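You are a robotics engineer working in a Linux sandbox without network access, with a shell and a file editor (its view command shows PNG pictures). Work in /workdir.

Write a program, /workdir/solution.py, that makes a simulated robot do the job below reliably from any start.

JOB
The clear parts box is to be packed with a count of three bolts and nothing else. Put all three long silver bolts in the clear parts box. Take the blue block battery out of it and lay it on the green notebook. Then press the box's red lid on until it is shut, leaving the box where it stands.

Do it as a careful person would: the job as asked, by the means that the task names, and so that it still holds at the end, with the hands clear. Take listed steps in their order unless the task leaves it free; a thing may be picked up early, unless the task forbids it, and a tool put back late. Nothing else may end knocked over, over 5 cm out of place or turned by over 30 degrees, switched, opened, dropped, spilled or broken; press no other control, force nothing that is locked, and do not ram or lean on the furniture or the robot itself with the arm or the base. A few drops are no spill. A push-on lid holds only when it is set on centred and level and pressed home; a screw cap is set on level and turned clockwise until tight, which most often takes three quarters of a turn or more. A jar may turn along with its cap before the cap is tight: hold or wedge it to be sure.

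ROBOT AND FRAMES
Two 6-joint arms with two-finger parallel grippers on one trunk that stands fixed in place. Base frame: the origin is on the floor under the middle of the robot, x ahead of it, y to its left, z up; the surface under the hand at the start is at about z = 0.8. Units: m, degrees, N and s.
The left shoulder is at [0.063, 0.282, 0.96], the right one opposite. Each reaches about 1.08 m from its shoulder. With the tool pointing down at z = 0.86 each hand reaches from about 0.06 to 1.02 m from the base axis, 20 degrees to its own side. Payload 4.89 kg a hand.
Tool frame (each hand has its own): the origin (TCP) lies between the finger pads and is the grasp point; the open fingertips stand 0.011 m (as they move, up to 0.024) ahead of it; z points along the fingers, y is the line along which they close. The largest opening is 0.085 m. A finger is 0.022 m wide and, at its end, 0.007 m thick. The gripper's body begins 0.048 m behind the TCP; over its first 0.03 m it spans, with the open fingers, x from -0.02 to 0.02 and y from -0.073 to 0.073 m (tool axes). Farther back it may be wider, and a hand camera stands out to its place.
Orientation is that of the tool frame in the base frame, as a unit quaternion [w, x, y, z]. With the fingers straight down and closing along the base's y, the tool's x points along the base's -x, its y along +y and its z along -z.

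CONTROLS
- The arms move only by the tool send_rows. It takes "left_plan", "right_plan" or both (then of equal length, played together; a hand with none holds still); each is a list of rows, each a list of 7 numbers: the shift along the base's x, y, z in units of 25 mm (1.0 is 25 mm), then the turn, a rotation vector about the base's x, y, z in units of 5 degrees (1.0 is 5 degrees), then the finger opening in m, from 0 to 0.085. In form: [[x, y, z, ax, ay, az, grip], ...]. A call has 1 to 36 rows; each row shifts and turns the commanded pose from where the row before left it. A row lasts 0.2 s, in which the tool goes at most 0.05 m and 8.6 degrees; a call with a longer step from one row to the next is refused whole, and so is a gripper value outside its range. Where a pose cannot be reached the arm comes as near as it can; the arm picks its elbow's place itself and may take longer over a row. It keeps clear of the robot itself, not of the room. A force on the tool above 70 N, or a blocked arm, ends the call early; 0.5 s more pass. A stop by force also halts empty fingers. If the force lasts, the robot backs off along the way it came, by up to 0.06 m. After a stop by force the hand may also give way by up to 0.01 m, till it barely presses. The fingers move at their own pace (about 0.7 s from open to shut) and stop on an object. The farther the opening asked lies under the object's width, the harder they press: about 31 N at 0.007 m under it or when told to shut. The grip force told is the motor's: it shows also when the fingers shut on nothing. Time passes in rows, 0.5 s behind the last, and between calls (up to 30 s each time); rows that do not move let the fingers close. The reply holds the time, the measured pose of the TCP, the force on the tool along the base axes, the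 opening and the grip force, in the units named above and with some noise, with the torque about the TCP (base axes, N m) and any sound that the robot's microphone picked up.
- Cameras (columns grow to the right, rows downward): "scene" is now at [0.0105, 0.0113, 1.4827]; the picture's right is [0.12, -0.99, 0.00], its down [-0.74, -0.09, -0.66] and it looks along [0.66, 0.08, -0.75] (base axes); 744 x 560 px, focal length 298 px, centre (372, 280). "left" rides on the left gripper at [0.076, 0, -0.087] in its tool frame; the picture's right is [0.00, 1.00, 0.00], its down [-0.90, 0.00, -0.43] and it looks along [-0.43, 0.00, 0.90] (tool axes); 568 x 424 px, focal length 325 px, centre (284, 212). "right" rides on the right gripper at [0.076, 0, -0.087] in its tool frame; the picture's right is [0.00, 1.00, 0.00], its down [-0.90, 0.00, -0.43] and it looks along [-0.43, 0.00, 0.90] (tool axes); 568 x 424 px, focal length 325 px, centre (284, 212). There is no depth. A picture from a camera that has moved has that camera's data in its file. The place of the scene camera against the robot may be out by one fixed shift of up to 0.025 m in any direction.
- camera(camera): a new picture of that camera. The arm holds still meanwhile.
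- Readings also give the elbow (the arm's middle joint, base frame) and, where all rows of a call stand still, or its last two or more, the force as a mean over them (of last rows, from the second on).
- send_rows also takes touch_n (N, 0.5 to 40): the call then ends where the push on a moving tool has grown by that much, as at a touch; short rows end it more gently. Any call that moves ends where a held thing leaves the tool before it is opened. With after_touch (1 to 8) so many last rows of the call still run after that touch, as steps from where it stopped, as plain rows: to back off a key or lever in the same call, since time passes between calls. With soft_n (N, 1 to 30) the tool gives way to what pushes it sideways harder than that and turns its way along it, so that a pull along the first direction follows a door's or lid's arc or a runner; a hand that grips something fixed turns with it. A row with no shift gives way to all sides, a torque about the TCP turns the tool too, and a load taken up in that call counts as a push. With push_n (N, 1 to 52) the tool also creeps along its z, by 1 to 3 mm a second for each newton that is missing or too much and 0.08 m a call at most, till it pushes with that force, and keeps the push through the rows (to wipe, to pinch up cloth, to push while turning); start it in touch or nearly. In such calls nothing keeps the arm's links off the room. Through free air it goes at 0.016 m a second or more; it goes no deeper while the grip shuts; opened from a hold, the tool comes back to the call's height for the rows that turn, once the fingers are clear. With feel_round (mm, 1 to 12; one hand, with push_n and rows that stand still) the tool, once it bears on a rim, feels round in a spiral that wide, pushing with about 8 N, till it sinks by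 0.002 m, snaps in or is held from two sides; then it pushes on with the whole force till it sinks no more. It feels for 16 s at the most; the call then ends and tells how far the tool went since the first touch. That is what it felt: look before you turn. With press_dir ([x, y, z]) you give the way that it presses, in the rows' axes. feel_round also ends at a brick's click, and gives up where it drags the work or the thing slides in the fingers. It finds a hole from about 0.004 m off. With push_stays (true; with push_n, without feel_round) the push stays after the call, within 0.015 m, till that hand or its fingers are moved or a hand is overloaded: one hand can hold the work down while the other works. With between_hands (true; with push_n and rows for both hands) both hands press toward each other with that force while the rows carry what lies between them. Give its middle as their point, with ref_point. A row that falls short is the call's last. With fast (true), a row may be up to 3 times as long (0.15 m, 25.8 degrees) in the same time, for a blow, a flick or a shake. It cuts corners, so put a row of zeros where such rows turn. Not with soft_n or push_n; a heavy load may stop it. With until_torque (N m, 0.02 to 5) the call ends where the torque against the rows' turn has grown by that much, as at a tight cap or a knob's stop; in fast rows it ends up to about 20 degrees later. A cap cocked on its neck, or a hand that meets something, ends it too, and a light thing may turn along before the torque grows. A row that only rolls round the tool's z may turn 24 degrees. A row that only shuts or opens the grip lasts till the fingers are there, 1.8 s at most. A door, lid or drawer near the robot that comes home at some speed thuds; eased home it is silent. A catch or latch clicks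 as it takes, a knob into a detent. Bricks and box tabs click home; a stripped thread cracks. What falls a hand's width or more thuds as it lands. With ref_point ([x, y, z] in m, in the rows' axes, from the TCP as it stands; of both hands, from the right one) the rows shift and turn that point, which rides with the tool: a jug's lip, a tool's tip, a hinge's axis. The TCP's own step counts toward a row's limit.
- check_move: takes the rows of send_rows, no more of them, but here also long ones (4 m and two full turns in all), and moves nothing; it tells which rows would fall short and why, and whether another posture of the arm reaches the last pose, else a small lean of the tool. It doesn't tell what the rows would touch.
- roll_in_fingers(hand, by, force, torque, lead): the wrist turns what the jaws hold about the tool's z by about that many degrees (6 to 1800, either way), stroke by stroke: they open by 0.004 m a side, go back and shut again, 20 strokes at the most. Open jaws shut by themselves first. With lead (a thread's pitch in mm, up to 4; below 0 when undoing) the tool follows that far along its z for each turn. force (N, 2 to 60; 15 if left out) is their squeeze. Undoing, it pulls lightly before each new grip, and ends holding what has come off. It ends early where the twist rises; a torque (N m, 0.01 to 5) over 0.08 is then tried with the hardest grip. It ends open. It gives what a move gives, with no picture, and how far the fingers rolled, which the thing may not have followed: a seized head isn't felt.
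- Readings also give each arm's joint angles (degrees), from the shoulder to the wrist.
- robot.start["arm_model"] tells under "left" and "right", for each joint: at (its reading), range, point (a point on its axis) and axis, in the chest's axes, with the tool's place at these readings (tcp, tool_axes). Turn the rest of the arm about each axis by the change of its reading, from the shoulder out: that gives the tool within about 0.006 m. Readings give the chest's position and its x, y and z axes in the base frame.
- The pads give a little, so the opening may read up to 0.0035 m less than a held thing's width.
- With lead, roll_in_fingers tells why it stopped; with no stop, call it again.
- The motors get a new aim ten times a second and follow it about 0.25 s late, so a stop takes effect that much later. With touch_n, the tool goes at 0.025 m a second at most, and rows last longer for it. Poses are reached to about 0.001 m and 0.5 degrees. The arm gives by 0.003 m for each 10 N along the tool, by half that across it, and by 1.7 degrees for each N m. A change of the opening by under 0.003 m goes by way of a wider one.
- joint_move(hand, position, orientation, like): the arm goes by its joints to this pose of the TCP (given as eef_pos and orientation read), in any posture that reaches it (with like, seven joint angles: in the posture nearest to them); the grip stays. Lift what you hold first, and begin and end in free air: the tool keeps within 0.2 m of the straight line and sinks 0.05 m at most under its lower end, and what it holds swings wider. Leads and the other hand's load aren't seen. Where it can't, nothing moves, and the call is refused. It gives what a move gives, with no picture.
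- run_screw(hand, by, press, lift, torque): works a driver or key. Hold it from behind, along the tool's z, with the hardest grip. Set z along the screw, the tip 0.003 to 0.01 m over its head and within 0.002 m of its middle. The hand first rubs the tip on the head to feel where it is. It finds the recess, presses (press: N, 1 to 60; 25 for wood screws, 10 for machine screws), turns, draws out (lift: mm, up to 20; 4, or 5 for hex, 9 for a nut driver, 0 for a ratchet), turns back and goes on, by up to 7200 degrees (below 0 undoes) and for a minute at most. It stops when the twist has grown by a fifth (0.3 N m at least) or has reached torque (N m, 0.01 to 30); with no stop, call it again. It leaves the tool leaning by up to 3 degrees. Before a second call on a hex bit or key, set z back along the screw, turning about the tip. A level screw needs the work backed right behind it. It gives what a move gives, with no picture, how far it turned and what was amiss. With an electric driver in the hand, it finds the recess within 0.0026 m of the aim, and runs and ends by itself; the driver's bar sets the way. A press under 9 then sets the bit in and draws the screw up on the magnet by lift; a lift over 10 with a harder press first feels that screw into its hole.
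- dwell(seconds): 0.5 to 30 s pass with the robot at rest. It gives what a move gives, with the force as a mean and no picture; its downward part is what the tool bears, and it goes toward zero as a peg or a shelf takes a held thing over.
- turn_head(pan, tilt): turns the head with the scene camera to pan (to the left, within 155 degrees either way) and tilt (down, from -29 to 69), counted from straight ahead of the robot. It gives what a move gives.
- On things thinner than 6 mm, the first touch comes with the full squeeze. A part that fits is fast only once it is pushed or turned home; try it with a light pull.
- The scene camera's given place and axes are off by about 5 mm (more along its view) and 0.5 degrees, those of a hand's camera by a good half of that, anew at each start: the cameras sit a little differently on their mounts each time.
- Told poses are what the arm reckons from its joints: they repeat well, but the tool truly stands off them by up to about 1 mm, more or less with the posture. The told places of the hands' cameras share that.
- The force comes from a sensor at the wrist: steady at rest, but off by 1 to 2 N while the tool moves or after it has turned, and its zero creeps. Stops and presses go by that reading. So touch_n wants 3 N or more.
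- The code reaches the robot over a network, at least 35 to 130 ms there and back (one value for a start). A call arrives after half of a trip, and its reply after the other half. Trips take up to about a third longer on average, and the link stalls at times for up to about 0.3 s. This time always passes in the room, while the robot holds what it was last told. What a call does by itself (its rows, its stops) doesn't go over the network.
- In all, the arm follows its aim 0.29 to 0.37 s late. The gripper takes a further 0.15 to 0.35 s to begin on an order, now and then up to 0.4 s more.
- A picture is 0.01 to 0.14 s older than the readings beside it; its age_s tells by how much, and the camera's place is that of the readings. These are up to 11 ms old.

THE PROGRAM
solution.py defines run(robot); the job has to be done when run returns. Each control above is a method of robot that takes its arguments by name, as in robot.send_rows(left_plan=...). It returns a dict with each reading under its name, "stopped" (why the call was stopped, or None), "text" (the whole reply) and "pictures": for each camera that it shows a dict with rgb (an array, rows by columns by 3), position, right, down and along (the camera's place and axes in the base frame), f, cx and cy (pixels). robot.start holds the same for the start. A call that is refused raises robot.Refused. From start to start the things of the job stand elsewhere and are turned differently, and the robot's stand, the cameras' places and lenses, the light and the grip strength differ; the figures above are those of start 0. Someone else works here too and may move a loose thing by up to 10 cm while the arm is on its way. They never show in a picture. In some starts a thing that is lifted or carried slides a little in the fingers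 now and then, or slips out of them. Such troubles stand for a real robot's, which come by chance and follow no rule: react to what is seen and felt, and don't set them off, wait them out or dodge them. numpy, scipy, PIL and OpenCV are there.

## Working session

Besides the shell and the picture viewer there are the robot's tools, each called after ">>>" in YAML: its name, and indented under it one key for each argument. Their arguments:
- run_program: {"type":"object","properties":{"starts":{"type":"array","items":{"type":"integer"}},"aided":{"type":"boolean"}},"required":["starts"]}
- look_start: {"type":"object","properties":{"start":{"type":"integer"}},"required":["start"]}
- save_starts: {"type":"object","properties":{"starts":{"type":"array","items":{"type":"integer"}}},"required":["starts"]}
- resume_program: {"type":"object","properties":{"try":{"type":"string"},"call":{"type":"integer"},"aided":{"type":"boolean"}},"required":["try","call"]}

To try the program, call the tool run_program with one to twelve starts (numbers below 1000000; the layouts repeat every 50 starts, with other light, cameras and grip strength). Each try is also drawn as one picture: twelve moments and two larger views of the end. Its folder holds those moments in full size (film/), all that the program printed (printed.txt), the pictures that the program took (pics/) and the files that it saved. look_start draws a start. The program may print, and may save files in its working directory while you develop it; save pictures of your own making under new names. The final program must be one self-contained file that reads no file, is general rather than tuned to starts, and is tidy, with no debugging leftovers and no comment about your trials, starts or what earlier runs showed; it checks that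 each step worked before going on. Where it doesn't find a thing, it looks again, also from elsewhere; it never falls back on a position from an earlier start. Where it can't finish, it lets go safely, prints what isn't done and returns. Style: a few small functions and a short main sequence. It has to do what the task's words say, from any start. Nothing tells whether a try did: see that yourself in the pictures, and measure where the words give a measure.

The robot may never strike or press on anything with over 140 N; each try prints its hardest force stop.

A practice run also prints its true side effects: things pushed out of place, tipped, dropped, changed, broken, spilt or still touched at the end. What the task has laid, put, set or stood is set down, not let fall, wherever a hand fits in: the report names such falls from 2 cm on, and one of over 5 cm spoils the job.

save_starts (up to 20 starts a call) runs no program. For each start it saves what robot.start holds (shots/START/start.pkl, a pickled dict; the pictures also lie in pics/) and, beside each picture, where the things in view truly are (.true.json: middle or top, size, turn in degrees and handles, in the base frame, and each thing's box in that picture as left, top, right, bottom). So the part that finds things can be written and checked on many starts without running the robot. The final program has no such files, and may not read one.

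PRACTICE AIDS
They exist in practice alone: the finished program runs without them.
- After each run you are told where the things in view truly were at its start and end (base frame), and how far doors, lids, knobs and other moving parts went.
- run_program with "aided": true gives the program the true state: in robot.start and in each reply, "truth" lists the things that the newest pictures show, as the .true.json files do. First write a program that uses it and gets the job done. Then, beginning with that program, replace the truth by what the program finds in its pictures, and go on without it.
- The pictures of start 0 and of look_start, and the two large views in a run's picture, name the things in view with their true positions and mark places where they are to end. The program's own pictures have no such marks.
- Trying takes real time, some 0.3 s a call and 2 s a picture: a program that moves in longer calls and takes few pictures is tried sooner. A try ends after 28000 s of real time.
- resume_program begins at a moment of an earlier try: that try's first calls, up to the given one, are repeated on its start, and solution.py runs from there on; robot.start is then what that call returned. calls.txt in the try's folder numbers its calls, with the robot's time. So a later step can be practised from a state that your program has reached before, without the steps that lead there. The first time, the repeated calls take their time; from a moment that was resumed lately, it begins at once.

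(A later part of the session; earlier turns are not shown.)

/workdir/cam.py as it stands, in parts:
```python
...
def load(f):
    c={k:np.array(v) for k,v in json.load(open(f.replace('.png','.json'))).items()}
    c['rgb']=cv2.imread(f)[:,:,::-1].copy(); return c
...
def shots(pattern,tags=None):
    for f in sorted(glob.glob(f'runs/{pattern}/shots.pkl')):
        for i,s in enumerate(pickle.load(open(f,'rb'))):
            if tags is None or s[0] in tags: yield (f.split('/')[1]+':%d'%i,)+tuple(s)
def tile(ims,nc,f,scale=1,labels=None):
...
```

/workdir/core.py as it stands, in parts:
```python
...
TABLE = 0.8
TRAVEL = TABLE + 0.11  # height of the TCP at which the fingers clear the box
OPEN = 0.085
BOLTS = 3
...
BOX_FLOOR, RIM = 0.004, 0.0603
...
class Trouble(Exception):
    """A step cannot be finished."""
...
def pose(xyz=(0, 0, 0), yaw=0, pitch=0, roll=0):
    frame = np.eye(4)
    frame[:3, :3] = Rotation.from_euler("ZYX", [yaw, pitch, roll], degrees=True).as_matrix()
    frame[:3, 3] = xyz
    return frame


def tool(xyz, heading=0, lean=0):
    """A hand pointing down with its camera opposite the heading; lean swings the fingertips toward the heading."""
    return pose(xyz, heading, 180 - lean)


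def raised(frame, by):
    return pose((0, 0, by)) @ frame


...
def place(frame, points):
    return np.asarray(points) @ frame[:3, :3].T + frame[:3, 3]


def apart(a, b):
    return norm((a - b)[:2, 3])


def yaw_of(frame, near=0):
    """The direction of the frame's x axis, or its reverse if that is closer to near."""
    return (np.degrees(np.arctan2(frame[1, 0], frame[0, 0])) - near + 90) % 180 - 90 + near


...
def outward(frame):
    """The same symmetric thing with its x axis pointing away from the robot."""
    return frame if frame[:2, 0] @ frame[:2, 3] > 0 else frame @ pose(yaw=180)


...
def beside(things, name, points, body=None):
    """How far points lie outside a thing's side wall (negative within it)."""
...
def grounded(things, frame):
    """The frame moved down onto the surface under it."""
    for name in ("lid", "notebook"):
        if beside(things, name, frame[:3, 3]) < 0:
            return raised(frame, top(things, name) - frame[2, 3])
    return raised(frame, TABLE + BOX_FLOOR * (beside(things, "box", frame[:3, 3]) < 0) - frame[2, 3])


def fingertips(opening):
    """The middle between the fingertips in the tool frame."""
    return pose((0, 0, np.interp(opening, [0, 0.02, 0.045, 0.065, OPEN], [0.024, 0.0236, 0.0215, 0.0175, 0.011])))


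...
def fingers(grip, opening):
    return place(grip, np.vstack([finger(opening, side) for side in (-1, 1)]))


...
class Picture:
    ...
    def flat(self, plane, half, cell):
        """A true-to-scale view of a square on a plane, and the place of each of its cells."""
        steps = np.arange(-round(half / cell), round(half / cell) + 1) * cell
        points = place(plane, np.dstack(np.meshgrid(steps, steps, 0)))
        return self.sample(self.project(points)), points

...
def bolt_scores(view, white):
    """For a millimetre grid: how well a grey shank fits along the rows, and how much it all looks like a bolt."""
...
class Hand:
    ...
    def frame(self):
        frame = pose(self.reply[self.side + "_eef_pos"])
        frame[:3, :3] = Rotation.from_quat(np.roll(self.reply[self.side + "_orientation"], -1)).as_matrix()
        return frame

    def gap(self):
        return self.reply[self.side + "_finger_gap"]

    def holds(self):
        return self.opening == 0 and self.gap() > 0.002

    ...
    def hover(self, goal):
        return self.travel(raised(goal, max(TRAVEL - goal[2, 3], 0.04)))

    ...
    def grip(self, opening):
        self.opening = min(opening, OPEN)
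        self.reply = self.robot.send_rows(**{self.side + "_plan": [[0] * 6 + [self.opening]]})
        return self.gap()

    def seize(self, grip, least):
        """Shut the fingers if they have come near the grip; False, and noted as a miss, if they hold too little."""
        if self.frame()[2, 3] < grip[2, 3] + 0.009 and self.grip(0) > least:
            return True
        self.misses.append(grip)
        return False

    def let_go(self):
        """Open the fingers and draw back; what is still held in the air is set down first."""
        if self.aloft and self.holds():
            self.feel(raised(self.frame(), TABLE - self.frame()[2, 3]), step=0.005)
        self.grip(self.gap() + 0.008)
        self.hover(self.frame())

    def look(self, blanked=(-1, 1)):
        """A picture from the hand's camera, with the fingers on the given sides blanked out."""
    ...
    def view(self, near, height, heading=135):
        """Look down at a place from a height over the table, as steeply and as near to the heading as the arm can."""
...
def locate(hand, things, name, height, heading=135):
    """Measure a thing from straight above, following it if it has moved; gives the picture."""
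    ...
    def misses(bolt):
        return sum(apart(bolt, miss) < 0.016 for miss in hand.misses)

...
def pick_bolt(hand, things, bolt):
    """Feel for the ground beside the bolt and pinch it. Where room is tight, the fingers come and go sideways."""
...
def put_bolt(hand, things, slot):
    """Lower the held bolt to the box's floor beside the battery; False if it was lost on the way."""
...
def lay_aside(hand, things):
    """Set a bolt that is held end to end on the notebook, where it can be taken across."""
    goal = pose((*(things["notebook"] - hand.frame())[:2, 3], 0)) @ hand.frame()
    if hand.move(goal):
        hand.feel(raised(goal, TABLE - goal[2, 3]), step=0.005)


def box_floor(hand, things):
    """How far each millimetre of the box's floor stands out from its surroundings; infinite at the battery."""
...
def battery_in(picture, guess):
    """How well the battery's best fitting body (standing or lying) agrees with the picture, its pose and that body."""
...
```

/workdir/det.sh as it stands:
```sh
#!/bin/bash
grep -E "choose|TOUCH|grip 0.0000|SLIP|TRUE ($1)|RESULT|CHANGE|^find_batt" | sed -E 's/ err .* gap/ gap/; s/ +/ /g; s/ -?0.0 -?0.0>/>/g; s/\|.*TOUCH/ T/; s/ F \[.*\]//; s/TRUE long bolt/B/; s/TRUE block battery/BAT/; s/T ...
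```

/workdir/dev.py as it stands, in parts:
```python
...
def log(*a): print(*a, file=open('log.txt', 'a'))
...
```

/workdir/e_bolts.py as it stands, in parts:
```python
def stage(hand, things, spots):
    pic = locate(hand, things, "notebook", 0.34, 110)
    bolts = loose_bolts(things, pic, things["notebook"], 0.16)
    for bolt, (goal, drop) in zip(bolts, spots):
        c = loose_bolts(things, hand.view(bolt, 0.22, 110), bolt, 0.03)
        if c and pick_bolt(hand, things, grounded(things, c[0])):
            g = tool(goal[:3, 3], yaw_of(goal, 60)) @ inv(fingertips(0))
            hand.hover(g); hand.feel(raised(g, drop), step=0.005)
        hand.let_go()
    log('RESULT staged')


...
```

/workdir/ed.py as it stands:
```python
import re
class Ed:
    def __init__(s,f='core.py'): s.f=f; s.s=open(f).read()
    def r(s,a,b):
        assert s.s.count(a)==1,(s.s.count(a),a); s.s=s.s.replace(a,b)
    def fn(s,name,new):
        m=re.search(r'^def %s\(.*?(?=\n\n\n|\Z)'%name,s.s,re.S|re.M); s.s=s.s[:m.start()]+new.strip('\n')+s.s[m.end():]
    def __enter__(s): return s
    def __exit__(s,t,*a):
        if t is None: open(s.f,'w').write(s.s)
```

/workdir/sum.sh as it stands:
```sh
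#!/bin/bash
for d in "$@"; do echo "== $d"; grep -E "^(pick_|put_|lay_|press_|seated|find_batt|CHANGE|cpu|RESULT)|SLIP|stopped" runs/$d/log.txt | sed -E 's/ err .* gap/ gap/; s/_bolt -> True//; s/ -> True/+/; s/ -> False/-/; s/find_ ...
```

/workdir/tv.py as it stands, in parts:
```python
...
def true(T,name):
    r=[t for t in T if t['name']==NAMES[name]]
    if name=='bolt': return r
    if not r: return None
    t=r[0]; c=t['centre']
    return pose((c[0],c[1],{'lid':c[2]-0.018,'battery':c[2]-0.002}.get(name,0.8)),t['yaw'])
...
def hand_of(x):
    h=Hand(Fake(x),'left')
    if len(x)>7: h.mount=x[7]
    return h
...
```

```bash
cd /workdir && cat > t.py <<'E'
from tv import *
from multiprocessing import Pool
def job(x):
    h=hand_of(x); p=h.look(); c=p.frame
    n=c[:3,3]+c[:3,2]*(0.8-c[2,3])/c[2,2]
    s,f,b=battery_in(p,pose(n))
    t=[u['centre'] for u in x[3] if u['name']=='block battery']
    d=norm(f[:2,3]-t[0][:2]) if t else 9
    near=min([(norm(f[:2,3]-u['centre'][:2]),u['name']) for u in x[3] if 'centre' in u])
    return x[0],s,b,d,near
X=[x for pat in ('022_start1[45]','023_start1[25]','039_start14','027_start[01]','027_start1[68]') for x in shots(pat) if x[1].startswith('view')]
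print(len(X))
with Pool(8) as P: R=P.map(job,X)
for r in R:
    if r[2] and r[3]>0.03: print(r)
print('true',np.percentile([r[1] for r in R if r[2] and r[3]<0.03],[0,5,25,50]))
E
nproc; time python t.py | tail -30
```

```text
2
369
('022_start14:0', np.float64(0.8894324858983358), 'edgewise battery', np.float64(0.45577123195541225), (np.float64(0.046063790723890566), 'hand brush'))
('022_start14:1', np.float64(0.9695025364557902), 'edgewise battery', np.float64(0.4724408183928154), (np.float64(0.014728257740151608), 'pliers'))
('022_start15:0', np.float64(1.0446393370628357), 'edgewise battery', np.float64(0.46489041076989374), (np.float64(0.018718607783253), 'pliers'))
('022_start15:1', np.float64(1.056627615292867), 'edgewise battery', np.float64(0.4662156058773525), (np.float64(0.011925289064474235), 'pliers'))
('023_start12:0', np.float64(1.0067404429117839), 'edgewise battery', np.float64(0.46861248961148416), (np.float64(0.02083174226840501), 'pliers'))
('023_start15:0', np.float64(1.0504178921381633), 'edgewise battery', np.float64(0.46493954633199674), (np.float64(0.018780602959201163), 'pliers'))
('023_start15:1', np.float64(1.0652794639269512), 'edgewise battery', np.float64(0.4661108246943368), (np.float64(0.01188482625198583), 'pliers'))
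('039_start14:0', np.float64(0.8821391383806865), 'edgewise battery', np.float64(0.45505678343448064), (np.float64(0.04687846362835426), 'hand brush'))
('039_start14:1', np.float64(0.9804241339365641), 'edgewise battery', np.float64(0.4723904864699001), (np.float64(0.015193676018139963), 'pliers'))
('027_start0:0', np.float64(1.011786405245463), 'edgewise battery', np.float64(0.4715396410270146), (np.float64(0.0181723865631763), 'pliers'))
('027_start0:1', np.float64(1.050723131497701), 'edgewise battery', np.float64(0.47103872898064547), (np.float64(0.016629220294449496), 'pliers'))
('027_start0:2', np.float64(1.0929635008176168), 'edgewise battery', np.float64(0.4695405271450027), (np.float64(0.015728506548693986), 'pliers'))
('027_start0:26', np.float64(1.0286102294921875), 'edgewise battery', np.float64(0.30983508737238835), (np.float64(0.016580429648820876), 'pliers'))
('027_start16:0', np.float64(1.028793454170227), 'edgewise battery', np.float64(0.4690335156232162), (np.float64(0.01750799401769627), 'pliers'))
('027_start16:1', np.float64(1.0978979349136353), 'edgewise battery', np.float64(0.46876047765891643), (np.float64(0.01933255903204226), 'pliers'))
('027_start16:24', np.float64(1.0543338060379028), 'edgewise battery', np.float64(0.2844414585522044), (np.float64(0.020228652646189296), 'pliers'))
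('027_start18:0', np.float64(1.0223734974861145), 'edgewise battery', np.float64(0.46762435508751643), (np.float64(0.022766712237852087), 'pliers'))
('027_start18:1', np.float64(1.0430484811464946), 'edgewise battery', np.float64(0.4685070786590422), (np.float64(0.012499181263534736), 'pliers'))
('027_start18:24', np.float64(1.020912762482961), 'edgewise battery', np.float64(0.33528286593645057), (np.float64(0.017486651292364867), 'pliers'))
true [0.91 1.07 1.37 1.55]
real	1m17.699s
user	2m30.619s
sys	0m0.880s
```

```bash
cd /workdir && cat > t.py <<'E'
from tv import *
from multiprocessing import Pool
def job(x):
    h=hand_of(x); p=h.look(); c=p.frame
    t=[u for u in x[3] if u['name']=='block battery']
    if not t or norm(c[:2,3]-t[0]['centre'][:2])>0.02: return None
    t=t[0]; nb=true(x[3],'notebook'); bx=true(x[3],'box')
    z=0.813 if nb is not None and norm(nb[:2,3]-t['centre'][:2])<0.07 else 0.804 if bx is not None and beside({'box':bx},'box',t['centre'])<0 else 0.8
    s,f,b=battery_in(p,pose((*c[:2,3],z)))
    return round(s,2),x[0],b,round(norm(f[:2,3]-t['centre'][:2])*1000),t['tilt'],z
X=[x for pat in ('03*','029*','027_start14') for x in shots(pat) if 'find_batt' in x[1]]
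with Pool(2) as P: R=sorted(r for r in P.map(job,X) if r)
print(len(R)); [print(*r) for r in R[:14]]; print(np.percentile([r[0] for r in R],[25,50]))
print([r[0] for r in R if r[5]!=0.804][:10])
E
python t.py | tail -30
```

```text
295
1.22 027_start14:33 standing battery 10 151 0.804
1.23 038_start14:20 standing battery 10 151 0.804
1.23 038_start14:32 standing battery 10 152 0.804
1.24 027_start14:36 standing battery 10 151 0.804
1.25 027_start14:38 standing battery 10 151 0.804
1.26 036_start14:8 standing battery 10 151 0.804
1.26 038_start14:26 standing battery 10 151 0.804
1.28 027_start14:28 standing battery 10 151 0.804
1.28 036_start14:17 standing battery 10 151 0.804
1.29 036_start14:11 standing battery 10 151 0.804
1.29 038_start14:23 standing battery 10 151 0.804
1.29 038_start14:8 standing battery 10 151 0.804
1.3 027_start14:31 standing battery 10 151 0.804
1.3 036_start14:14 standing battery 10 151 0.804
[1.82 1.86]
[np.float64(1.43), np.float64(1.53), np.float64(1.61), np.float64(1.68), np.float64(1.73), np.float64(1.75), np.float64(1.76), np.float64(1.77), np.float64(1.82), np.float64(1.82)]
```

```bash
cd /workdir && cat > p.py <<'E'
from ed import Ed
with Ed() as e:
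    e.r('''def survey(hand, things):''','''def surroundings(things):
    """Places, each with a heading for the hand, whose views cover the bench around the notebook and the box."""
    middle = pose((things["notebook"] + things["box"])[:3, 3] / 2, yaw_of(things["box"]))
    lanes = ((0, 135), (-0.1, 45), (0.07, 90))
    return [(middle @ pose((x, y, 0)), heading) for y, heading in lanes for x in (0, 0.12, -0.12, 0.24, -0.24)]


def survey(hand, things):''')
    e.r('''        middle = pose((things["notebook"] + things["box"])[:3, 3] / 2, yaw_of(things["box"]))
        for (y, heading), x in product(((0, 135), (-0.1, 45), (0.07, 90)), (0, 0.12, -0.12, 0.24, -0.24)):
            if all_around:
                near = middle @ pose((x, y, 0))
                yield hand.view(near, 0.27, heading), near
''','''        if all_around:
            yield from ((hand.view(near, 0.27, heading), near) for near, heading in surroundings(things))
''')
    e.fn('find_battery','''
def find_battery(hand, things, near):
    """The battery's body and pose, seen from straight above it; looks near a place first, then all around."""
    for battery, heading in [(near, 135)] + surroundings(things):
        for height in (0.28, 0.22, 0.22):
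            guess = grounded(things, pose((*battery[:2, 3], TABLE)))
            score, battery, body = battery_in(hand.view(guess, height, heading), guess)
            if body is None:
                break
            if score > 1.15 and apart(battery, guess) < 0.015:
                return body, battery
    raise Trouble("the battery is not to be seen")
''')
    e.r('line) < 0.033, 2]','line) < 0.045, 2]')
    e.r('''self.opening, self.aloft, self.mount, self.misses = OPEN, True, np.eye(4), []''','''self.opening, self.load, self.aloft = OPEN, None, True
        self.mount, self.misses = np.eye(4), []''')
    e.r('''    def seize(self, grip, least):''','''    def seize(self, name, grip, least):''')
    e.r('''self.grip(0) > least:
            return True
        self.misses.append(grip)
''','''self.grip(0) > least:
            self.load = name
            return True
        print(f"The fingers missed the {name}.")
        self.misses.append(grip)
''')
    e.r('''        self.grip(self.gap() + 0.008)
''','''        if self.load and not self.holds():
            print(f"The {self.load} slipped out of the fingers.")
        self.load = None
        self.grip(self.gap() + 0.008)
''')
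    e.r('hand.seize(grip, 0.002)','hand.seize("bolt", grip, 0.002)')
    e.r('hand.seize(grip, 0.014)','hand.seize("battery", grip, 0.014)')
    e.r('hand.seize(grip, 0.047)','hand.seize("lid", grip, 0.047)')
E
python p.py; cat core.py dev.py e_bolts.py > solution.py
```

```text
(no output)
```

>>> run_program:
  starts: [12,13,14,15]
  aided: true

```text
start 12: the program ran to its end; ended at 181 s after 173 calls; force stops 0; side effects: none; picture: runs/040_start12/film.png
truly, at the start (base frame, m): long bolt middle [0.749, -0.08, 0.817], turned -140.0 degrees; clear parts box middle [0.94, 0.12, 0.83], turned -135.0 degrees; long bolt middle [0.698, -0.018, 0.817], turned -140.0 degrees; block battery middle [0.916, 0.096, 0.828], turned -135.0 degrees; notebook middle [0.763, -0.016, 0.806], turned -50.0 degrees; hand brush middle [0.533, -0.169, 0.818], turned -132.0 degrees; lid middle [0.654, -0.216, 0.818], turned -135.0 degrees; pliers middle [0.709, -0.327, 0.808], turned -143.0 degrees
truly, at the end (base frame, m): long bolt middle [0.848, 0.031, 0.816], turned -77.0 degrees; clear parts box middle [0.946, 0.126, 0.83], turned -135.0 degrees; long bolt middle [0.956, 0.137, 0.807], turned -46.0 degrees; long bolt middle [0.961, 0.143, 0.807], turned -43.0 degrees; block battery middle [0.921, 0.101, 0.828], turned -135.0 degrees; notebook middle [0.763, -0.016, 0.806], turned -51.0 degrees; cross screwdriver middle [0.859, -0.18, 0.815], turned -131.0 degrees; lid middle [0.654, -0.216, 0.818], turned -135.0 degrees; spare servo middle [0.997, -0.085, 0.821], turned -150.0 degrees; hex key middle [1.05, 0.018, 0.802], turned -125.0 degrees; hand brush middle [0.533, -0.169, 0.818], turned -132.0 degrees; wire offcut middle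 [1.06, -0.02, 0.801], turned -55.0 degrees; spare servo middle [1.075, -0.085, 0.821], turned -110.0 degrees; pliers middle [0.709, -0.327, 0.808], turned -143.0 degrees; burnt out servo middle [1.05, -0.166, 0.82], turned -127.0 degrees
truly, parts that move: top tool cabinet drawer slides from 0 (shut) to 315 (open) mm: 0 at the start, 0 to 0 on the way, 0 at the end; upper arm link turns from 15 (shut) to 165 (open) degrees: 42.8 at the start, 42.8 to 42.8 on the way, 42.8 at the end

start 13: the program ran to its end; ended at 310 s after 218 calls; force stops 0; side effects: none; picture: runs/040_start13/film.png
truly, at the start (base frame, m): long bolt middle [0.777, -0.04, 0.817], turned -46.0 degrees; clear parts box middle [0.87, 0.12, 0.83], turned -135.0 degrees; long bolt middle [0.708, 0.032, 0.817], turned -46.0 degrees; long bolt middle [0.72, -0.096, 0.817], turned -46.0 degrees; block battery middle [0.845, 0.096, 0.828], turned -135.0 degrees; notebook middle [0.713, -0.031, 0.806], turned 44.0 degrees; pliers middle [0.638, -0.327, 0.808], turned -143.0 degrees; lid middle [0.583, -0.216, 0.818], turned -135.0 degrees; black fan lead middle [0.801, -0.369, 0.802]; insulating tape middle [0.644, -0.502, 0.809], turned -135.0 degrees; cross screwdriver middle [0.788, -0.18, 0.815], turned -131.0 degrees; hand brush middle [0.462, -0.169, 0.818], turned -132.0 degrees; fan rotor middle [0.912, -0.459, 0.848], turned to 0.0 degrees (shut 0.0, open 360.0); black banana plug middle [0.916, -0.259, 0.804], turned -135.0 degrees; test fan middle [0.912, -0.459, 0.844], turned -135.0 degrees; red fan lead middle [0.934, -0.348, 0.802]
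truly, at the end (base frame, m): long bolt middle [0.882, 0.141, 0.806], turned 137.0 degrees; clear parts box middle [0.87, 0.12, 0.83], turned -135.0 degrees; long bolt middle [0.87, 0.123, 0.806], turned -37.0 degrees; long bolt middle [0.876, 0.136, 0.808], turned 137.0 degrees; block battery middle [0.845, 0.096, 0.828], turned -135.0 degrees; notebook middle [0.713, -0.031, 0.806], turned 44.0 degrees; hex key middle [0.979, 0.018, 0.802], turned -125.0 degrees; spare servo middle [0.926, -0.085, 0.821], turned -150.0 degrees; spare servo middle [1.004, -0.085, 0.821], turned -110.0 degrees; cross screwdriver middle [0.788, -0.18, 0.815], turned -131.0 degrees; burnt out servo middle [0.979, -0.166, 0.82], turned -127.0 degrees; controller board middle [1.156, -0.001, 0.807], turned -133.0 degrees; insulating tape middle [0.644, -0.502, 0.809], turned -135.0 degrees; breadboard middle [1.14, -0.067, 0.804], turned -129.0 degrees
truly, parts that move: fan rotor turns from 0 (shut) to 360 (open) degrees: 0 at the start, 0 to 0 on the way, 0 at the end; top tool cabinet drawer slides from 0 (shut) to 315 (open) mm: 0 at the start, 0 to 0 on the way, 0 at the end
The fingers missed the bolt.
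The fingers missed the bolt.
The fingers missed the bolt.
The bolt slipped out of the fingers.
The fingers missed the bolt.

start 14: the program ran to its end; ended at 193 s after 295 calls; force stops 0; side effects: none; picture: runs/040_start14/film.png
truly, at the start (base frame, m): long bolt middle [0.755, 0.004, 0.817], turned -45.0 degrees; clear parts box middle [0.905, 0.156, 0.83], turned -135.0 degrees; long bolt middle [0.685, 0.075, 0.817], turned -45.0 degrees; long bolt middle [0.698, -0.052, 0.817], turned -45.0 degrees; block battery middle [0.88, 0.131, 0.828], turned -135.0 degrees; notebook middle [0.69, 0.013, 0.806], turned 45.0 degrees; hand brush middle [0.498, -0.133, 0.818], turned -132.0 degrees; lid middle [0.619, -0.18, 0.818], turned -135.0 degrees; pliers middle [0.673, -0.291, 0.808], turned -143.0 degrees
truly, at the end (base frame, m): clear parts box middle [0.905, 0.156, 0.83], turned -135.0 degrees; long bolt middle [0.922, 0.175, 0.807], turned -22.0 degrees; block battery middle [0.88, 0.131, 0.828], turned -135.0 degrees; notebook middle [0.69, 0.013, 0.806], turned 45.0 degrees; hex key middle [1.015, 0.053, 0.802], turned -125.0 degrees; wire offcut middle [1.024, 0.015, 0.801], turned -55.0 degrees; square usb plug middle [1.157, 0.08, 0.809], turned -133.0 degrees; spare servo middle [0.962, -0.049, 0.821], turned -150.0 degrees; board socket middle [1.172, 0.067, 0.809], slid to -0.0 (shut 0.0, open 0.0); spare servo middle [1.039, -0.049, 0.821], turned -110.0 degrees; controller board middle [1.191, 0.034, 0.807], turned -133.0 degrees; green link wire middle [1.164, -0.011, 0.816]; breadboard middle [1.175, -0.031, 0.804], turned -129.0 degrees; green link wire middle [1.181, -0.045, 0.819]; red power wire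 middle [1.203, -0.032, 0.829]; red jumper wire middle [1.239, -0.011, 0.845]
truly, parts that move: fan rotor turns from 0 (shut) to 360 (open) degrees: 0 at the start, 0 to 0 on the way, 0 at the end; top tool cabinet drawer slides from 0 (shut) to 315 (open) mm: 0 at the start, 0 to 0 on the way, 0 at the end; second tool cabinet drawer slides from 0 (shut) to 315 (open) mm: 0 at the start, 0 to 0 on the way, 0 at the end; upper arm link turns from 15 (shut) to 165 (open) degrees: 42.8 at the start, 42.8 to 42.8 on the way, 42.8 at the end; board socket slides from 0 (shut) to 0 (open) mm: -0 at the start, -0 to -0 on the way, -0 at the end
The bolt slipped out of the fingers.
The bolt slipped out of the fingers.

start 15: the program ran to its end; ended at 207 s after 214 calls; force stops 0; side effects: none; picture: runs/040_start15/film.png
truly, at the start (base frame, m): long bolt middle [0.815, 0.082, 0.817], turned -36.0 degrees; clear parts box middle [0.94, 0.191, 0.83], turned -135.0 degrees; long bolt middle [0.734, 0.141, 0.817], turned -36.0 degrees; long bolt middle [0.768, 0.017, 0.817], turned -36.0 degrees; block battery middle [0.916, 0.166, 0.828], turned -135.0 degrees; notebook middle [0.75, 0.08, 0.806], turned 54.0 degrees; hand brush middle [0.533, -0.098, 0.818], turned -132.0 degrees; lid middle [0.654, -0.145, 0.818], turned -135.0 degrees; pliers middle [0.709, -0.256, 0.808], turned -143.0 degrees; cross screwdriver middle [0.859, -0.109, 0.815], turned -131.0 degrees
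truly, at the end (base frame, m): clear parts box middle [0.94, 0.191, 0.83], turned -135.0 degrees; long bolt middle [0.89, 0.214, 0.803], turned 22.0 degrees; block battery middle [0.916, 0.166, 0.828], turned -135.0 degrees; notebook middle [0.75, 0.08, 0.806], turned 54.0 degrees; lid middle [0.654, -0.145, 0.818], turned -135.0 degrees; hand brush middle [0.533, -0.098, 0.818], turned -132.0 degrees; cross screwdriver middle [0.859, -0.109, 0.815], turned -131.0 degrees; pliers middle [0.709, -0.256, 0.808], turned -143.0 degrees; spare servo middle [0.997, -0.014, 0.821], turned -150.0 degrees
truly, parts that move: top tool cabinet drawer slides from 0 (shut) to 315 (open) mm: 0 at the start, 0 to 0 on the way, 0 at the end; upper arm link turns from 15 (shut) to 165 (open) degrees: 42.8 at the start, 42.8 to 42.8 on the way, 42.8 at the end
The bolt slipped out of the fingers.
```

```bash
cd /workdir && ./sum.sh 040_start{12,13,14,15}
```

```text
== 040_start12
pick;pick;RESULT staged;pick;put;T222;pick;F337;pick;put;T148;cpu 10 shots 26;
== 040_start13
pick;pick;pick;RESULT staged;pick_bolt-;F0;pick_bolt-;F0;pick_bolt-;F0;pick;  t206 feel <875.5 137.4 838.1> SLIP ;put;T264;pick;put;T198;pick_bolt-;F0;pick;put;T248;cpu 16 shots 37;
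The fingers missed the bolt.
The bolt slipped out of the fingers.
The fingers missed the bolt.
== 040_start14
  t48 move <684.5 75.8 910.2> SLIP ;pick_bolt-;  t63 move <697.5 -53.9 874.7> SLIP ;pick_bolt-;pick;RESULT staged;pick;put;T199;pick;put;T226;RESULT trouble a thing lies out of reach;cpu 16 shots 31;
The bolt slipped out of the fingers.
The bolt slipped out of the fingers.
== 040_start15
pick;pick;  t88 move <767.7 16.5 869.2> SLIP ;pick_bolt-;RESULT staged;pick;put;T324;pick;put;T162;RESULT trouble only 2 of the 3 bolts are in the box;cpu 20 shots 38;
The bolt slipped out of the fingers.
```

```bash
cd /workdir && for s in 12 14 15; do sed -n '/RESULT staged/,$p' runs/040_start$s/log.txt | grep -E "find_bolts|TRUE (long|clear)|choose|grip 0.0000|TOUCH|CHANGE|look" | sed -E 's/ err .* gap/ gap/; s/ +/ /g; s/ -?0.0 -?0.0>/>/g; s/\|.*TOUCH/ T/; s/ F \[.*\]//; s/TRUE long bolt/B/; s/TRUE clear parts box/BOX/; s/find_bolts ->//; s/choose_grip ->/G/; s/grip 0.0000 ->/g/; s/look (#[0-9]+).*/\1/' | tr '\n' ';'; echo; echo; done
```

```text
 #10; #11; #12; [<694.8 -17.6 816.0|40.0> <815.8 -82.0 816.0|36.0>]; #13; [<696.9 -17.0 816.0|40.0>];G [<696.9 -17.0 836.6|40.0> 0.02]; t100 feel <697.5 -16.7 836.9 T ; g 0.0034 ; B [0.958, 0.139, 0.891] -44.0 32; #14; B [0.96, 0.142, 0.807] -48.0 30; #15;CHANGE True 222; #16; [<814.3 -79.7 816.0|32.0>]; #17; [<815.3 -85.0 803.0|32.0>];G [<817.9 -89.3 820.0|122.0 -7.6 -4.8> 0.06]; t128 feel <818.2 -89.5 820.3 T ; g 0.0433 ; t138 feel <764.7 -18.5 836.7 T ; #18;CHANGE False 337; B [0.762, -0.015, 0.816] -144.0 30; #19; [<761.1 -16.4 816.0|32.0>]; #20; [<761.9 -15.8 816.0|36.0>];G [<761.9 -15.8 836.6|36.0> 0.02]; t157 feel <762.6 -15.6 837.0 T ; g 0.0034 ; B [0.959, 0.132, 0.89] -43.0 32; #21; B [0.916, 0.155, 0.977] -44.0 29; #22; B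 [0.954, 0.137, 0.891] -44.0 32; #23; B [0.956, 0.137, 0.807] -46.0 30; B [0.961, 0.143, 0.807] -43.0 30; #24;CHANGE True 148; #25; [];

 B [0.6, -0.019, 0.803] -66.0 30; #9; #10; #11; [<694.1 -54.7 816.0|132.0> <683.9 75.5 816.0|136.0>]; #12; [<694.9 -54.1 816.0|132.0>];G [<694.9 -54.1 836.6|132.0> 0.02]; t104 feel <694.9 -53.6 837.5 T ; g 0.0036 ; B [0.916, 0.169, 0.889] -44.0 32; #13; B [0.902, 0.158, 0.807] -68.0 30; #14;CHANGE True 199; #15; [<684.0 76.4 816.0|136.0>]; #16; [<684.7 77.1 816.0|136.0>];G [<684.7 77.1 836.6|136.0> 0.02]; t132 feel <685.0 77.3 837.3 T ; g 0.004 ; B [0.916, 0.166, 0.89] -48.0 84; #17; B [0.922, 0.175, 0.807] -22.0 90; #18;CHANGE True 226; #19; []; #20; [<923.6 178.0 803.0|156.0>]; #21; [<901.1 156.7 807.0|112.0> <923.3 177.0 807.0|156.0>]; #22; []; #23; [<899.8 156.0 803.0|112.0> <923.4 174.8 803.0|156.0>]; #24; [<598.8 -19.9 803.0|112.0>]; #25; []; #26; [<901.4 161.6 803.0|116.0> <855.7 107.4 803.0|136.0>]; #27; [<900.4 158.5 803.0|112.0> <919.1 179.0 803.0|156.0>]; #28; []; #29; [<1115.3 161.7 803.0|76.0> <1114.5 138.4 803.0|100.0>]; #30; [<1113.4 141.4 803.0|96.0> <1117.8 170.4 803.0|68.0>];

 B [0.767, 0.016, 0.816] -35.0 30; #9; #10; #11; [<766.3 16.6 816.0|144.0> <815.8 130.2 816.0|60.0>]; #12; [<767.7 16.8 816.0|144.0>];G [<767.7 16.8 836.6|144.0> 0.02]; t106 feel <768.6 16.9 837.0 T ; g 0.0035 ; B [0.952, 0.206, 0.89] -44.0 34; #13; B [0.957, 0.213, 0.807] -39.0 90; #14;CHANGE True 324; #15; [<816.1 130.5 816.0|64.0>]; #16; [<815.3 128.6 803.0|68.0>];G [<815.3 128.6 836.6|68.0> 0.02]; t134 feel <815.1 128.5 837.0 T ; g 0.0035 ; B [0.95, 0.203, 0.888] -47.0 108; #17; t144 feel <945.1 207.0 838.2 T ; B [0.936, 0.195, 0.806] -62.0 150; #18;CHANGE True 162; #19; []; #20; [<935.0 199.0 803.0|120.0> <955.3 211.1 803.0|144.0>]; #21; [<956.1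 212.4 807.0|144.0> <936.4 194.7 807.0|116.0>]; #22; []; #23; [<934.2 193.6 803.0|116.0>]; #24; []; #25; [<935.4 196.9 803.0|116.0> <891.4 211.7 803.0|24.0> <954.1 215.2 803.0|140.0>]; #26; []; #27; [<955.2 213.4 803.0|144.0> <935.5 194.7 803.0|112.0> <889.2 211.8 803.0|24.0>]; #28; []; #29; []; #30; []; #31; []; #32; [<891.8 213.8 803.0|24.0>]; #33; []; #34; [<956.5 213.3 803.0|144.0> <935.7 196.8 803.0|116.0>]; #35; []; #36; []; #37; [];
```

```bash
cd /workdir && cat > t.py <<'E'
from tv import *
ims=[];lab=[]
for run,pt,ids in (('040_start12',(0.848,0.031,0.816),(12,15,18,25)),('040_start14',(0.6,-0.019,0.803),(19,22,24,25)),('040_start15',(0.89,0.214,0.803),(18,21,25,26))):
    X=list(shots(run))
    for i in ids:
        p=hand_of(X[i]).look(); v,_=p.flat(pose(pt),0.05,0.0004)
        best=[]
        for yaw in range(0,180,4):
            view,points=p.flat(pose(pt,yaw),0.06,0.001); sh,sc=bolt_scores(view,p.white); sh,sc=sh[55:66,55:66],sc[55:66,55:66]
            k=sh.argmax(); best.append((sh.flat[k],sc.flat[k],yaw))
        ims.append(np.uint8(np.nan_to_num(v))); lab.append('%s %.2f %.2f %d'%(X[i][0][4:],*max(best)))
tile(ims,4,'o.png',labels=lab)
E
python t.py
```

```text
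(no output)
```

View /workdir/o.png

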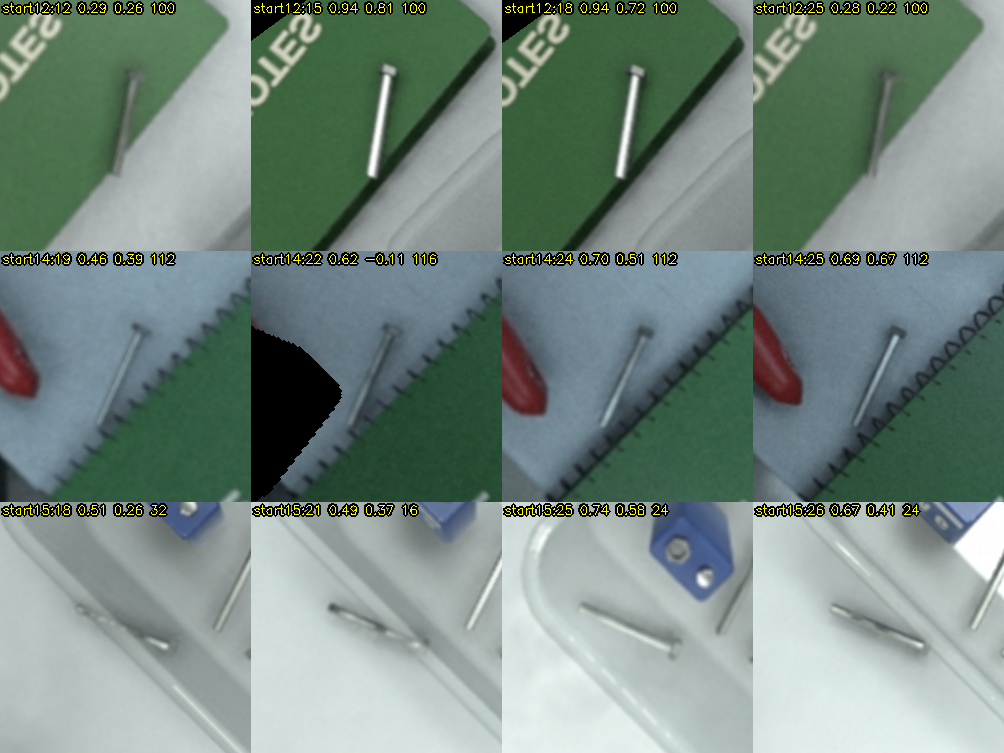

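```bash
cd /workdir && cat > t.py <<'E'
from tv import *
from multiprocessing import Pool
def bars_of(picture,near,half):
    bars=[]
    for yaw in range(0, 180, 4):
        view, points = picture.flat(raised(pose(near[:3, 3], yaw), 0.003), half + 0.04, 0.001)
        shank, score = bolt_scores(view, picture.white)
        peaks = (shank > 0.4) & (shank == cv2.dilate(shank, np.ones((5, 21))))
        best=cv2.dilate(score,np.ones((3,9)))
        bars += [(a,b,c, pose(point, yaw)) for a,b,c, point in zip(shank[peaks], score[peaks],best[peaks], points[peaks])]
    return bars
def job(x):
    h=hand_of(x); p=h.look(); c=p.frame
    return x[0],bars_of(p,pose((*c[:2,3],0.804)),0.16),x[3],c
X=[]
for pat in ('040_start1?','023_start1[245]','022_start1[45]'):
    for f in sorted(__import__('glob').glob('runs/'+pat)):
        L=open(f+'/log.txt').read().split('\n'); ids=[]
        for l in L:
            if l.startswith('  look #'): k=int(l.split('#')[1].split()[0])
            if l.startswith('find_bolts'): ids.append(k)
        S=list(shots(f[5:])); X+=[S[k] for k in ids]
print(len(X))
with Pool(2) as P: R=P.map(job,X)
pickle.dump(R,open('bars.pkl','wb'))
E
time python t.py
cat > t2.py <<'E'
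from tv import *
R=pickle.load(open('bars.pkl','rb'))
def nms(bars,mode):
    d=[]
    for sh,sc,mx,bar in sorted(bars,key=lambda f:-(f[0] if mode<2 else f[2])):
        if all(norm(place(inv(o), bar[:3, 3]) / [0.03, 0.006, 1]) > 1 for _, o in d): d.append((sc if mode==0 else mx,bar))
    return d
for mode in (0,1,2):
    T=[];F=[];th={}
    for name,bars,truth,c in R:
        for k in ('box','notebook'):
            t=true(truth,k)
            if t is not None: th[k]=t
        B=[np.array(b['centre']) for b in true(truth,'bolt')]
        B2=[c[:2,3]+(b[:2]-c[:2,3])*(c[2,3]-0.807)/(c[2,3]-b[2]) for b in B]
        d=nms(bars,mode)
        for b,b2 in zip(B,B2):
            if beside(th,'box',b)>0 and norm(b2-c[:2,3])<0.11: T.append((max([s for s,o in d if norm(o[:2,3]-b2)<0.012]+[0]),norm(b2-c[:2,3])<0.02 and b[2]<0.81))
        for s,o in d:
            if s>0.42 and norm(o[:2,3]-c[:2,3])<0.16 and all(norm(o[:2,3]-b)>0.025 for b in B2) and beside(th,'box',o[:3,3])>0.004:
                F.append((round(float(s),2),name,*(place(inv(outward(th['box'])),o[:3,3])[:2]*1000).round().tolist(),int(1000*min(beside(th,k,o[:3,3]) for k in th))))
    T=np.array(T); print(mode,'true',len(T),[(T[:,0]>k).mean().round(2) for k in (0.4,0.45,0.5,0.55)],'close on table',np.sort(T[T[:,1]>0,0])[:8]); print(sorted(F)[::-1][:16])
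E
python t2.py
```

```text
293
0 true 241 [np.float64(0.89), np.float64(0.85), np.float64(0.84), np.float64(0.8)] close on table [0.38 0.41 0.42 0.42 0.57 0.57 0.58 0.58]
[(0.69, '040_start14:16', -205.0, 159.0, 3), (0.67, '023_start14:8', -208.0, 159.0, 3), (0.6, '022_start15:7', -175.0, 171.0, 3), (0.56, '023_start15:6', -182.0, 170.0, 3), (0.52, '040_start14:6', -209.0, 159.0, 3), (0.5, '022_start15:44', -263.0, -235.0, 104), (0.48, '022_start14:15', -299.0, 160.0, 4), (0.47, '040_start14:26', -38.0, -160.0, 124), (0.47, '023_start14:21', -298.0, 160.0, 3), (0.47, '023_start14:18', -295.0, 160.0, 3), (0.47, '023_start12:13', -65.0, -43.0, 9), (0.47, '022_start14:24', -301.0, 160.0, 3), (0.46, '023_start14:27', -298.0, 160.0, 3), (0.45, '023_start14:52', -38.0, -160.0, 123), (0.45, '023_start14:15', -300.0, 160.0, 3), (0.45, '022_start14:80', -394.0, 145.0, 65)]
1 true 241 [np.float64(0.91), np.float64(0.87), np.float64(0.85), np.float64(0.81)] close on table [0.4  0.42 0.42 0.57 0.57 0.58 0.66 0.66]
[(0.7, '040_start14:6', -209.0, 159.0, 3), (0.7, '040_start14:16', -205.0, 159.0, 3), (0.68, '022_start15:7', -175.0, 171.0, 3), (0.67, '023_start14:8', -208.0, 159.0, 3), (0.58, '022_start14:8', -199.0, 159.0, 2), (0.56, '023_start15:6', -182.0, 170.0, 3), (0.54, '040_start15:7', -175.0, 172.0, 3), (0.5, '022_start15:44', -263.0, -235.0, 104), (0.5, '022_start14:15', -299.0, 160.0, 4), (0.49, '022_start14:80', -394.0, 145.0, 65), (0.49, '022_start14:21', -301.0, 159.0, 3), (0.48, '022_start14:40', -395.0, 145.0, 66), (0.47, '040_start14:26', -38.0, -160.0, 124), (0.47, '023_start14:21', -298.0, 160.0, 3), (0.47, '023_start14:18', -295.0, 160.0, 3), (0.47, '023_start14:15', -343.0, 148.0, 15)]
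2 true 241 [np.float64(0.92), np.float64(0.89), np.float64(0.86), np.float64(0.83)] close on table [0.4  0.42 0.42 0.57 0.57 0.58 0.66 0.67]
[(0.7, '040_start14:6', -209.0, 159.0, 3), (0.7, '040_start14:16', -205.0, 159.0, 3), (0.68, '022_start15:7', -175.0, 171.0, 3), (0.67, '023_start14:8', -208.0, 159.0, 3), (0.66, '023_start15:6', -181.0, 170.0, 2), (0.63, '022_start14:8', -203.0, 159.0, 3), (0.56, '040_start15:7', -181.0, 171.0, 3), (0.56, '040_start15:27', 146.0, -146.0, 140), (0.56, '022_start15:44', -275.0, -229.0, 97), (0.56, '022_start15:43', -275.0, -229.0, 97), (0.54, '023_start14:15', -303.0, 160.0, 4), (0.53, '022_start14:15', -303.0, 160.0, 3), (0.52, '023_start14:27', -302.0, 160.0, 3), (0.51, '023_start14:21', -302.0, 160.0, 3), (0.51, '023_start14:18', -301.0, 161.0, 3), (0.5, '022_start14:24', -302.0, 160.0, 4)]
real	1m40.203s
user	3m16.374s
sys	0m0.845s
```

```bash
cd /workdir && cat > t.py <<'E'
from tv import *
ims=[];lab=[]
for n,x,y in [('040_start14:16',-205,159),('022_start15:7',-175,171),('022_start14:15',-299,160),('022_start15:44',-263,-235),('040_start14:26',-38,-160),('023_start12:13',-65,-43),('022_start14:80',-394,145),('040_start14:30',140,-155)]:
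    r,i=n.split(':'); X=list(shots(r)); box=[outward(b) for b in (true(u[3],'box') for u in X) if b is not None][0]
    p=hand_of(X[int(i)]).look(); v,_=p.flat(box@pose((x/1000,y/1000,0.007)),0.05,0.0005)
    ims.append(np.uint8(np.nan_to_num(v))); lab.append(n)
tile(ims,4,'o.png',labels=lab)
E
python t.py
```

```text
(no output)
```

View /workdir/o.png

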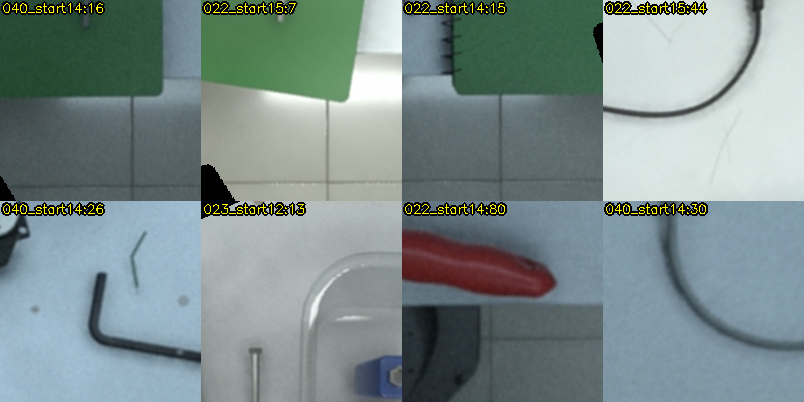

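```bash
cd /workdir && cat > p.py <<'E'
from ed import Ed
with Ed() as e:
    e.fn('find_bolts','''
def find_bolts(picture, near, half):
    """Scores and poses of what looks like bolts within half of a place on the ground, the clearest first."""
    bars = []
    for yaw in range(0, 180, 4):
        view, points = picture.flat(raised(pose(near[:3, 3], yaw), 0.003), half + 0.04, 0.001)
        shank, score = bolt_scores(view, picture.white)
        peaks = (shank > 0.4) & (shank == cv2.dilate(shank, np.ones((5, 21))))
        bars += zip(shank[peaks], cv2.dilate(score, np.ones((3, 9)))[peaks], (pose(at, yaw) for at in points[peaks]))
    distinct = []
    for _, score, bar in sorted(bars, key=lambda found: -found[0]):
        if all(norm(place(inv(other), bar[:3, 3]) / [0.03, 0.006, 1]) > 1 for _, other in distinct):
            distinct.append((score, bar))
    return sorted((found for found in distinct if apart(found[1], near) < half), key=lambda found: -found[0])
''')
    e.fn('loose_bolts','''
def loose_bolts(things, picture, near, half, least):
    """Bolts outside the box. The farther from it and from the notebook, the clearer one has to be."""
    for score, bolt in find_bolts(picture, grounded(things, near), half):
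        off_box, off_notebook = (beside(things, name, bolt[:3, 3]) for name in ("box", "notebook"))
        if off_box > 0 and score > max(least, 0.4 + 1.6 * min(off_box, off_notebook, 0.15)):
            yield grounded(things, bolt)
''')
    e.fn('next_bolt','''
def next_bolt(hand, things):
    """A bolt outside the box, confirmed from close by: on the notebook first, then all around."""
    def views():
        yield locate(hand, things, "notebook", 0.34, 110), things["notebook"]
        yield from ((hand.view(near, 0.27, heading), near) for near, heading in surroundings(things))

    def misses(bolt):
        return sum(apart(bolt, miss) < 0.016 for miss in hand.misses)

    for picture, near in views():
        for sighted in sorted(loose_bolts(things, picture, near, 0.16, 0.5), key=misses):
            if misses(sighted) < 8:
                for bolt in loose_bolts(things, hand.view(sighted, 0.22, 110), sighted, 0.03, 0.4):
                    if apart(bolt, sighted) < 0.015 and abs(bolt[:3, 0] @ sighted[:3, 0]) > 0.95:
                        return bolt
    return None
''')
    e.fn('pack_bolts','''
def pack_bolts(hand, things):
    """A bolt that slips on the way counts only if something new lies in the box and none is to be found outside."""
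    locate(hand, things, "box", 0.3)
    floor, put, fell_in = box_floor(hand, things), 0, 0
    for _ in range(24):
        bolt = next_bolt(hand, things) if put < BOLTS else None
        if bolt is None:
            break
        held, delivered = pick_bolt(hand, things, bolt), False
        if held and hand.gap() > 0.02:
            lay_aside(hand, things)
        elif held:
            delivered = put_bolt(hand, things, 0.018 - 0.004 * put)
        slipped = hand.let_go() and not delivered
        before, floor = floor, box_floor(hand, things)
        new_area = np.sum(np.isfinite(floor) & (floor > cv2.dilate(before, None) + 0.06))
        put, fell_in = put + delivered, fell_in + (slipped and new_area > 45)
        log("CHANGE", delivered, new_area)
    if bolt is not None or put + fell_in < BOLTS:
        raise Trouble(f"only {put + fell_in} of the {BOLTS} bolts are known to be in the box")
''')
    e.r('''        """Open the fingers and draw back; what is still held in the air is set down first."""''','''        """Set down what is still held in the air, open the fingers and draw back; True if the load had slipped."""''')
    e.r('''        if self.load and not self.holds():
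            print(f"The {self.load} slipped out of the fingers.")
        self.load = None
        self.grip(self.gap() + 0.008)
        self.hover(self.frame())
''','''        slipped = self.load is not None and not self.holds()
        if slipped:
            print(f"The {self.load} slipped out of the fingers.")
        self.load = None
        self.grip(self.gap() + 0.008)
        self.hover(self.frame())
        return slipped
''')
E
python p.py
sed -i 's/bolts = loose_bolts(things, pic, things\["notebook"\], 0.16)/bolts = list(loose_bolts(things, pic, things["notebook"], 0.16, 0.5))/; s/c = loose_bolts(things, hand.view(bolt, 0.22, 110), bolt, 0.03)/c = list(loose_bolts(things, hand.view(bolt, 0.22, 110), bolt, 0.03, 0.5))/' e_bolts.py
cat > e_rand.py <<'E'


def experiment(robot):
    """Bolts are staged by letting them go at random points of the usual way to the box."""
    hand, things = Hand(robot, "left"), {}
    rng = np.random.default_rng(int(robot.start['left_eef_pos'][0] * 1e4) + SEED)
    survey(hand, things)
    real, left = globals()['put_bolt'], [9]
    def put(hand, things, slot):
        if left[0] <= 0: return real(hand, things, slot)
        left[0] -= 1
        release = things["box"] @ tool((slot, 0, BOX_FLOOR + 0.01), 90, -20) @ inv(fingertips(0))
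        rows = hand.rows([raised(release, TRAVEL - release[2, 3])], 0.035, 7)
        k = int(rng.integers(1, max(2, len(rows) - 1)))
        hand.reply = robot.send_rows(left_plan=rows[:k])
        hand.grip(0.02); log('RESULT drop')
        return False
    globals()['put_bolt'] = put
    try: pack_bolts(hand, things)
    except Trouble as t: log('RESULT trouble', t)
    hand.let_go(); hand.view(things["box"], 0.33)
SEED = 0
E
cat core.py dev.py e_rand.py > solution.py
```

```text
(no output)
```

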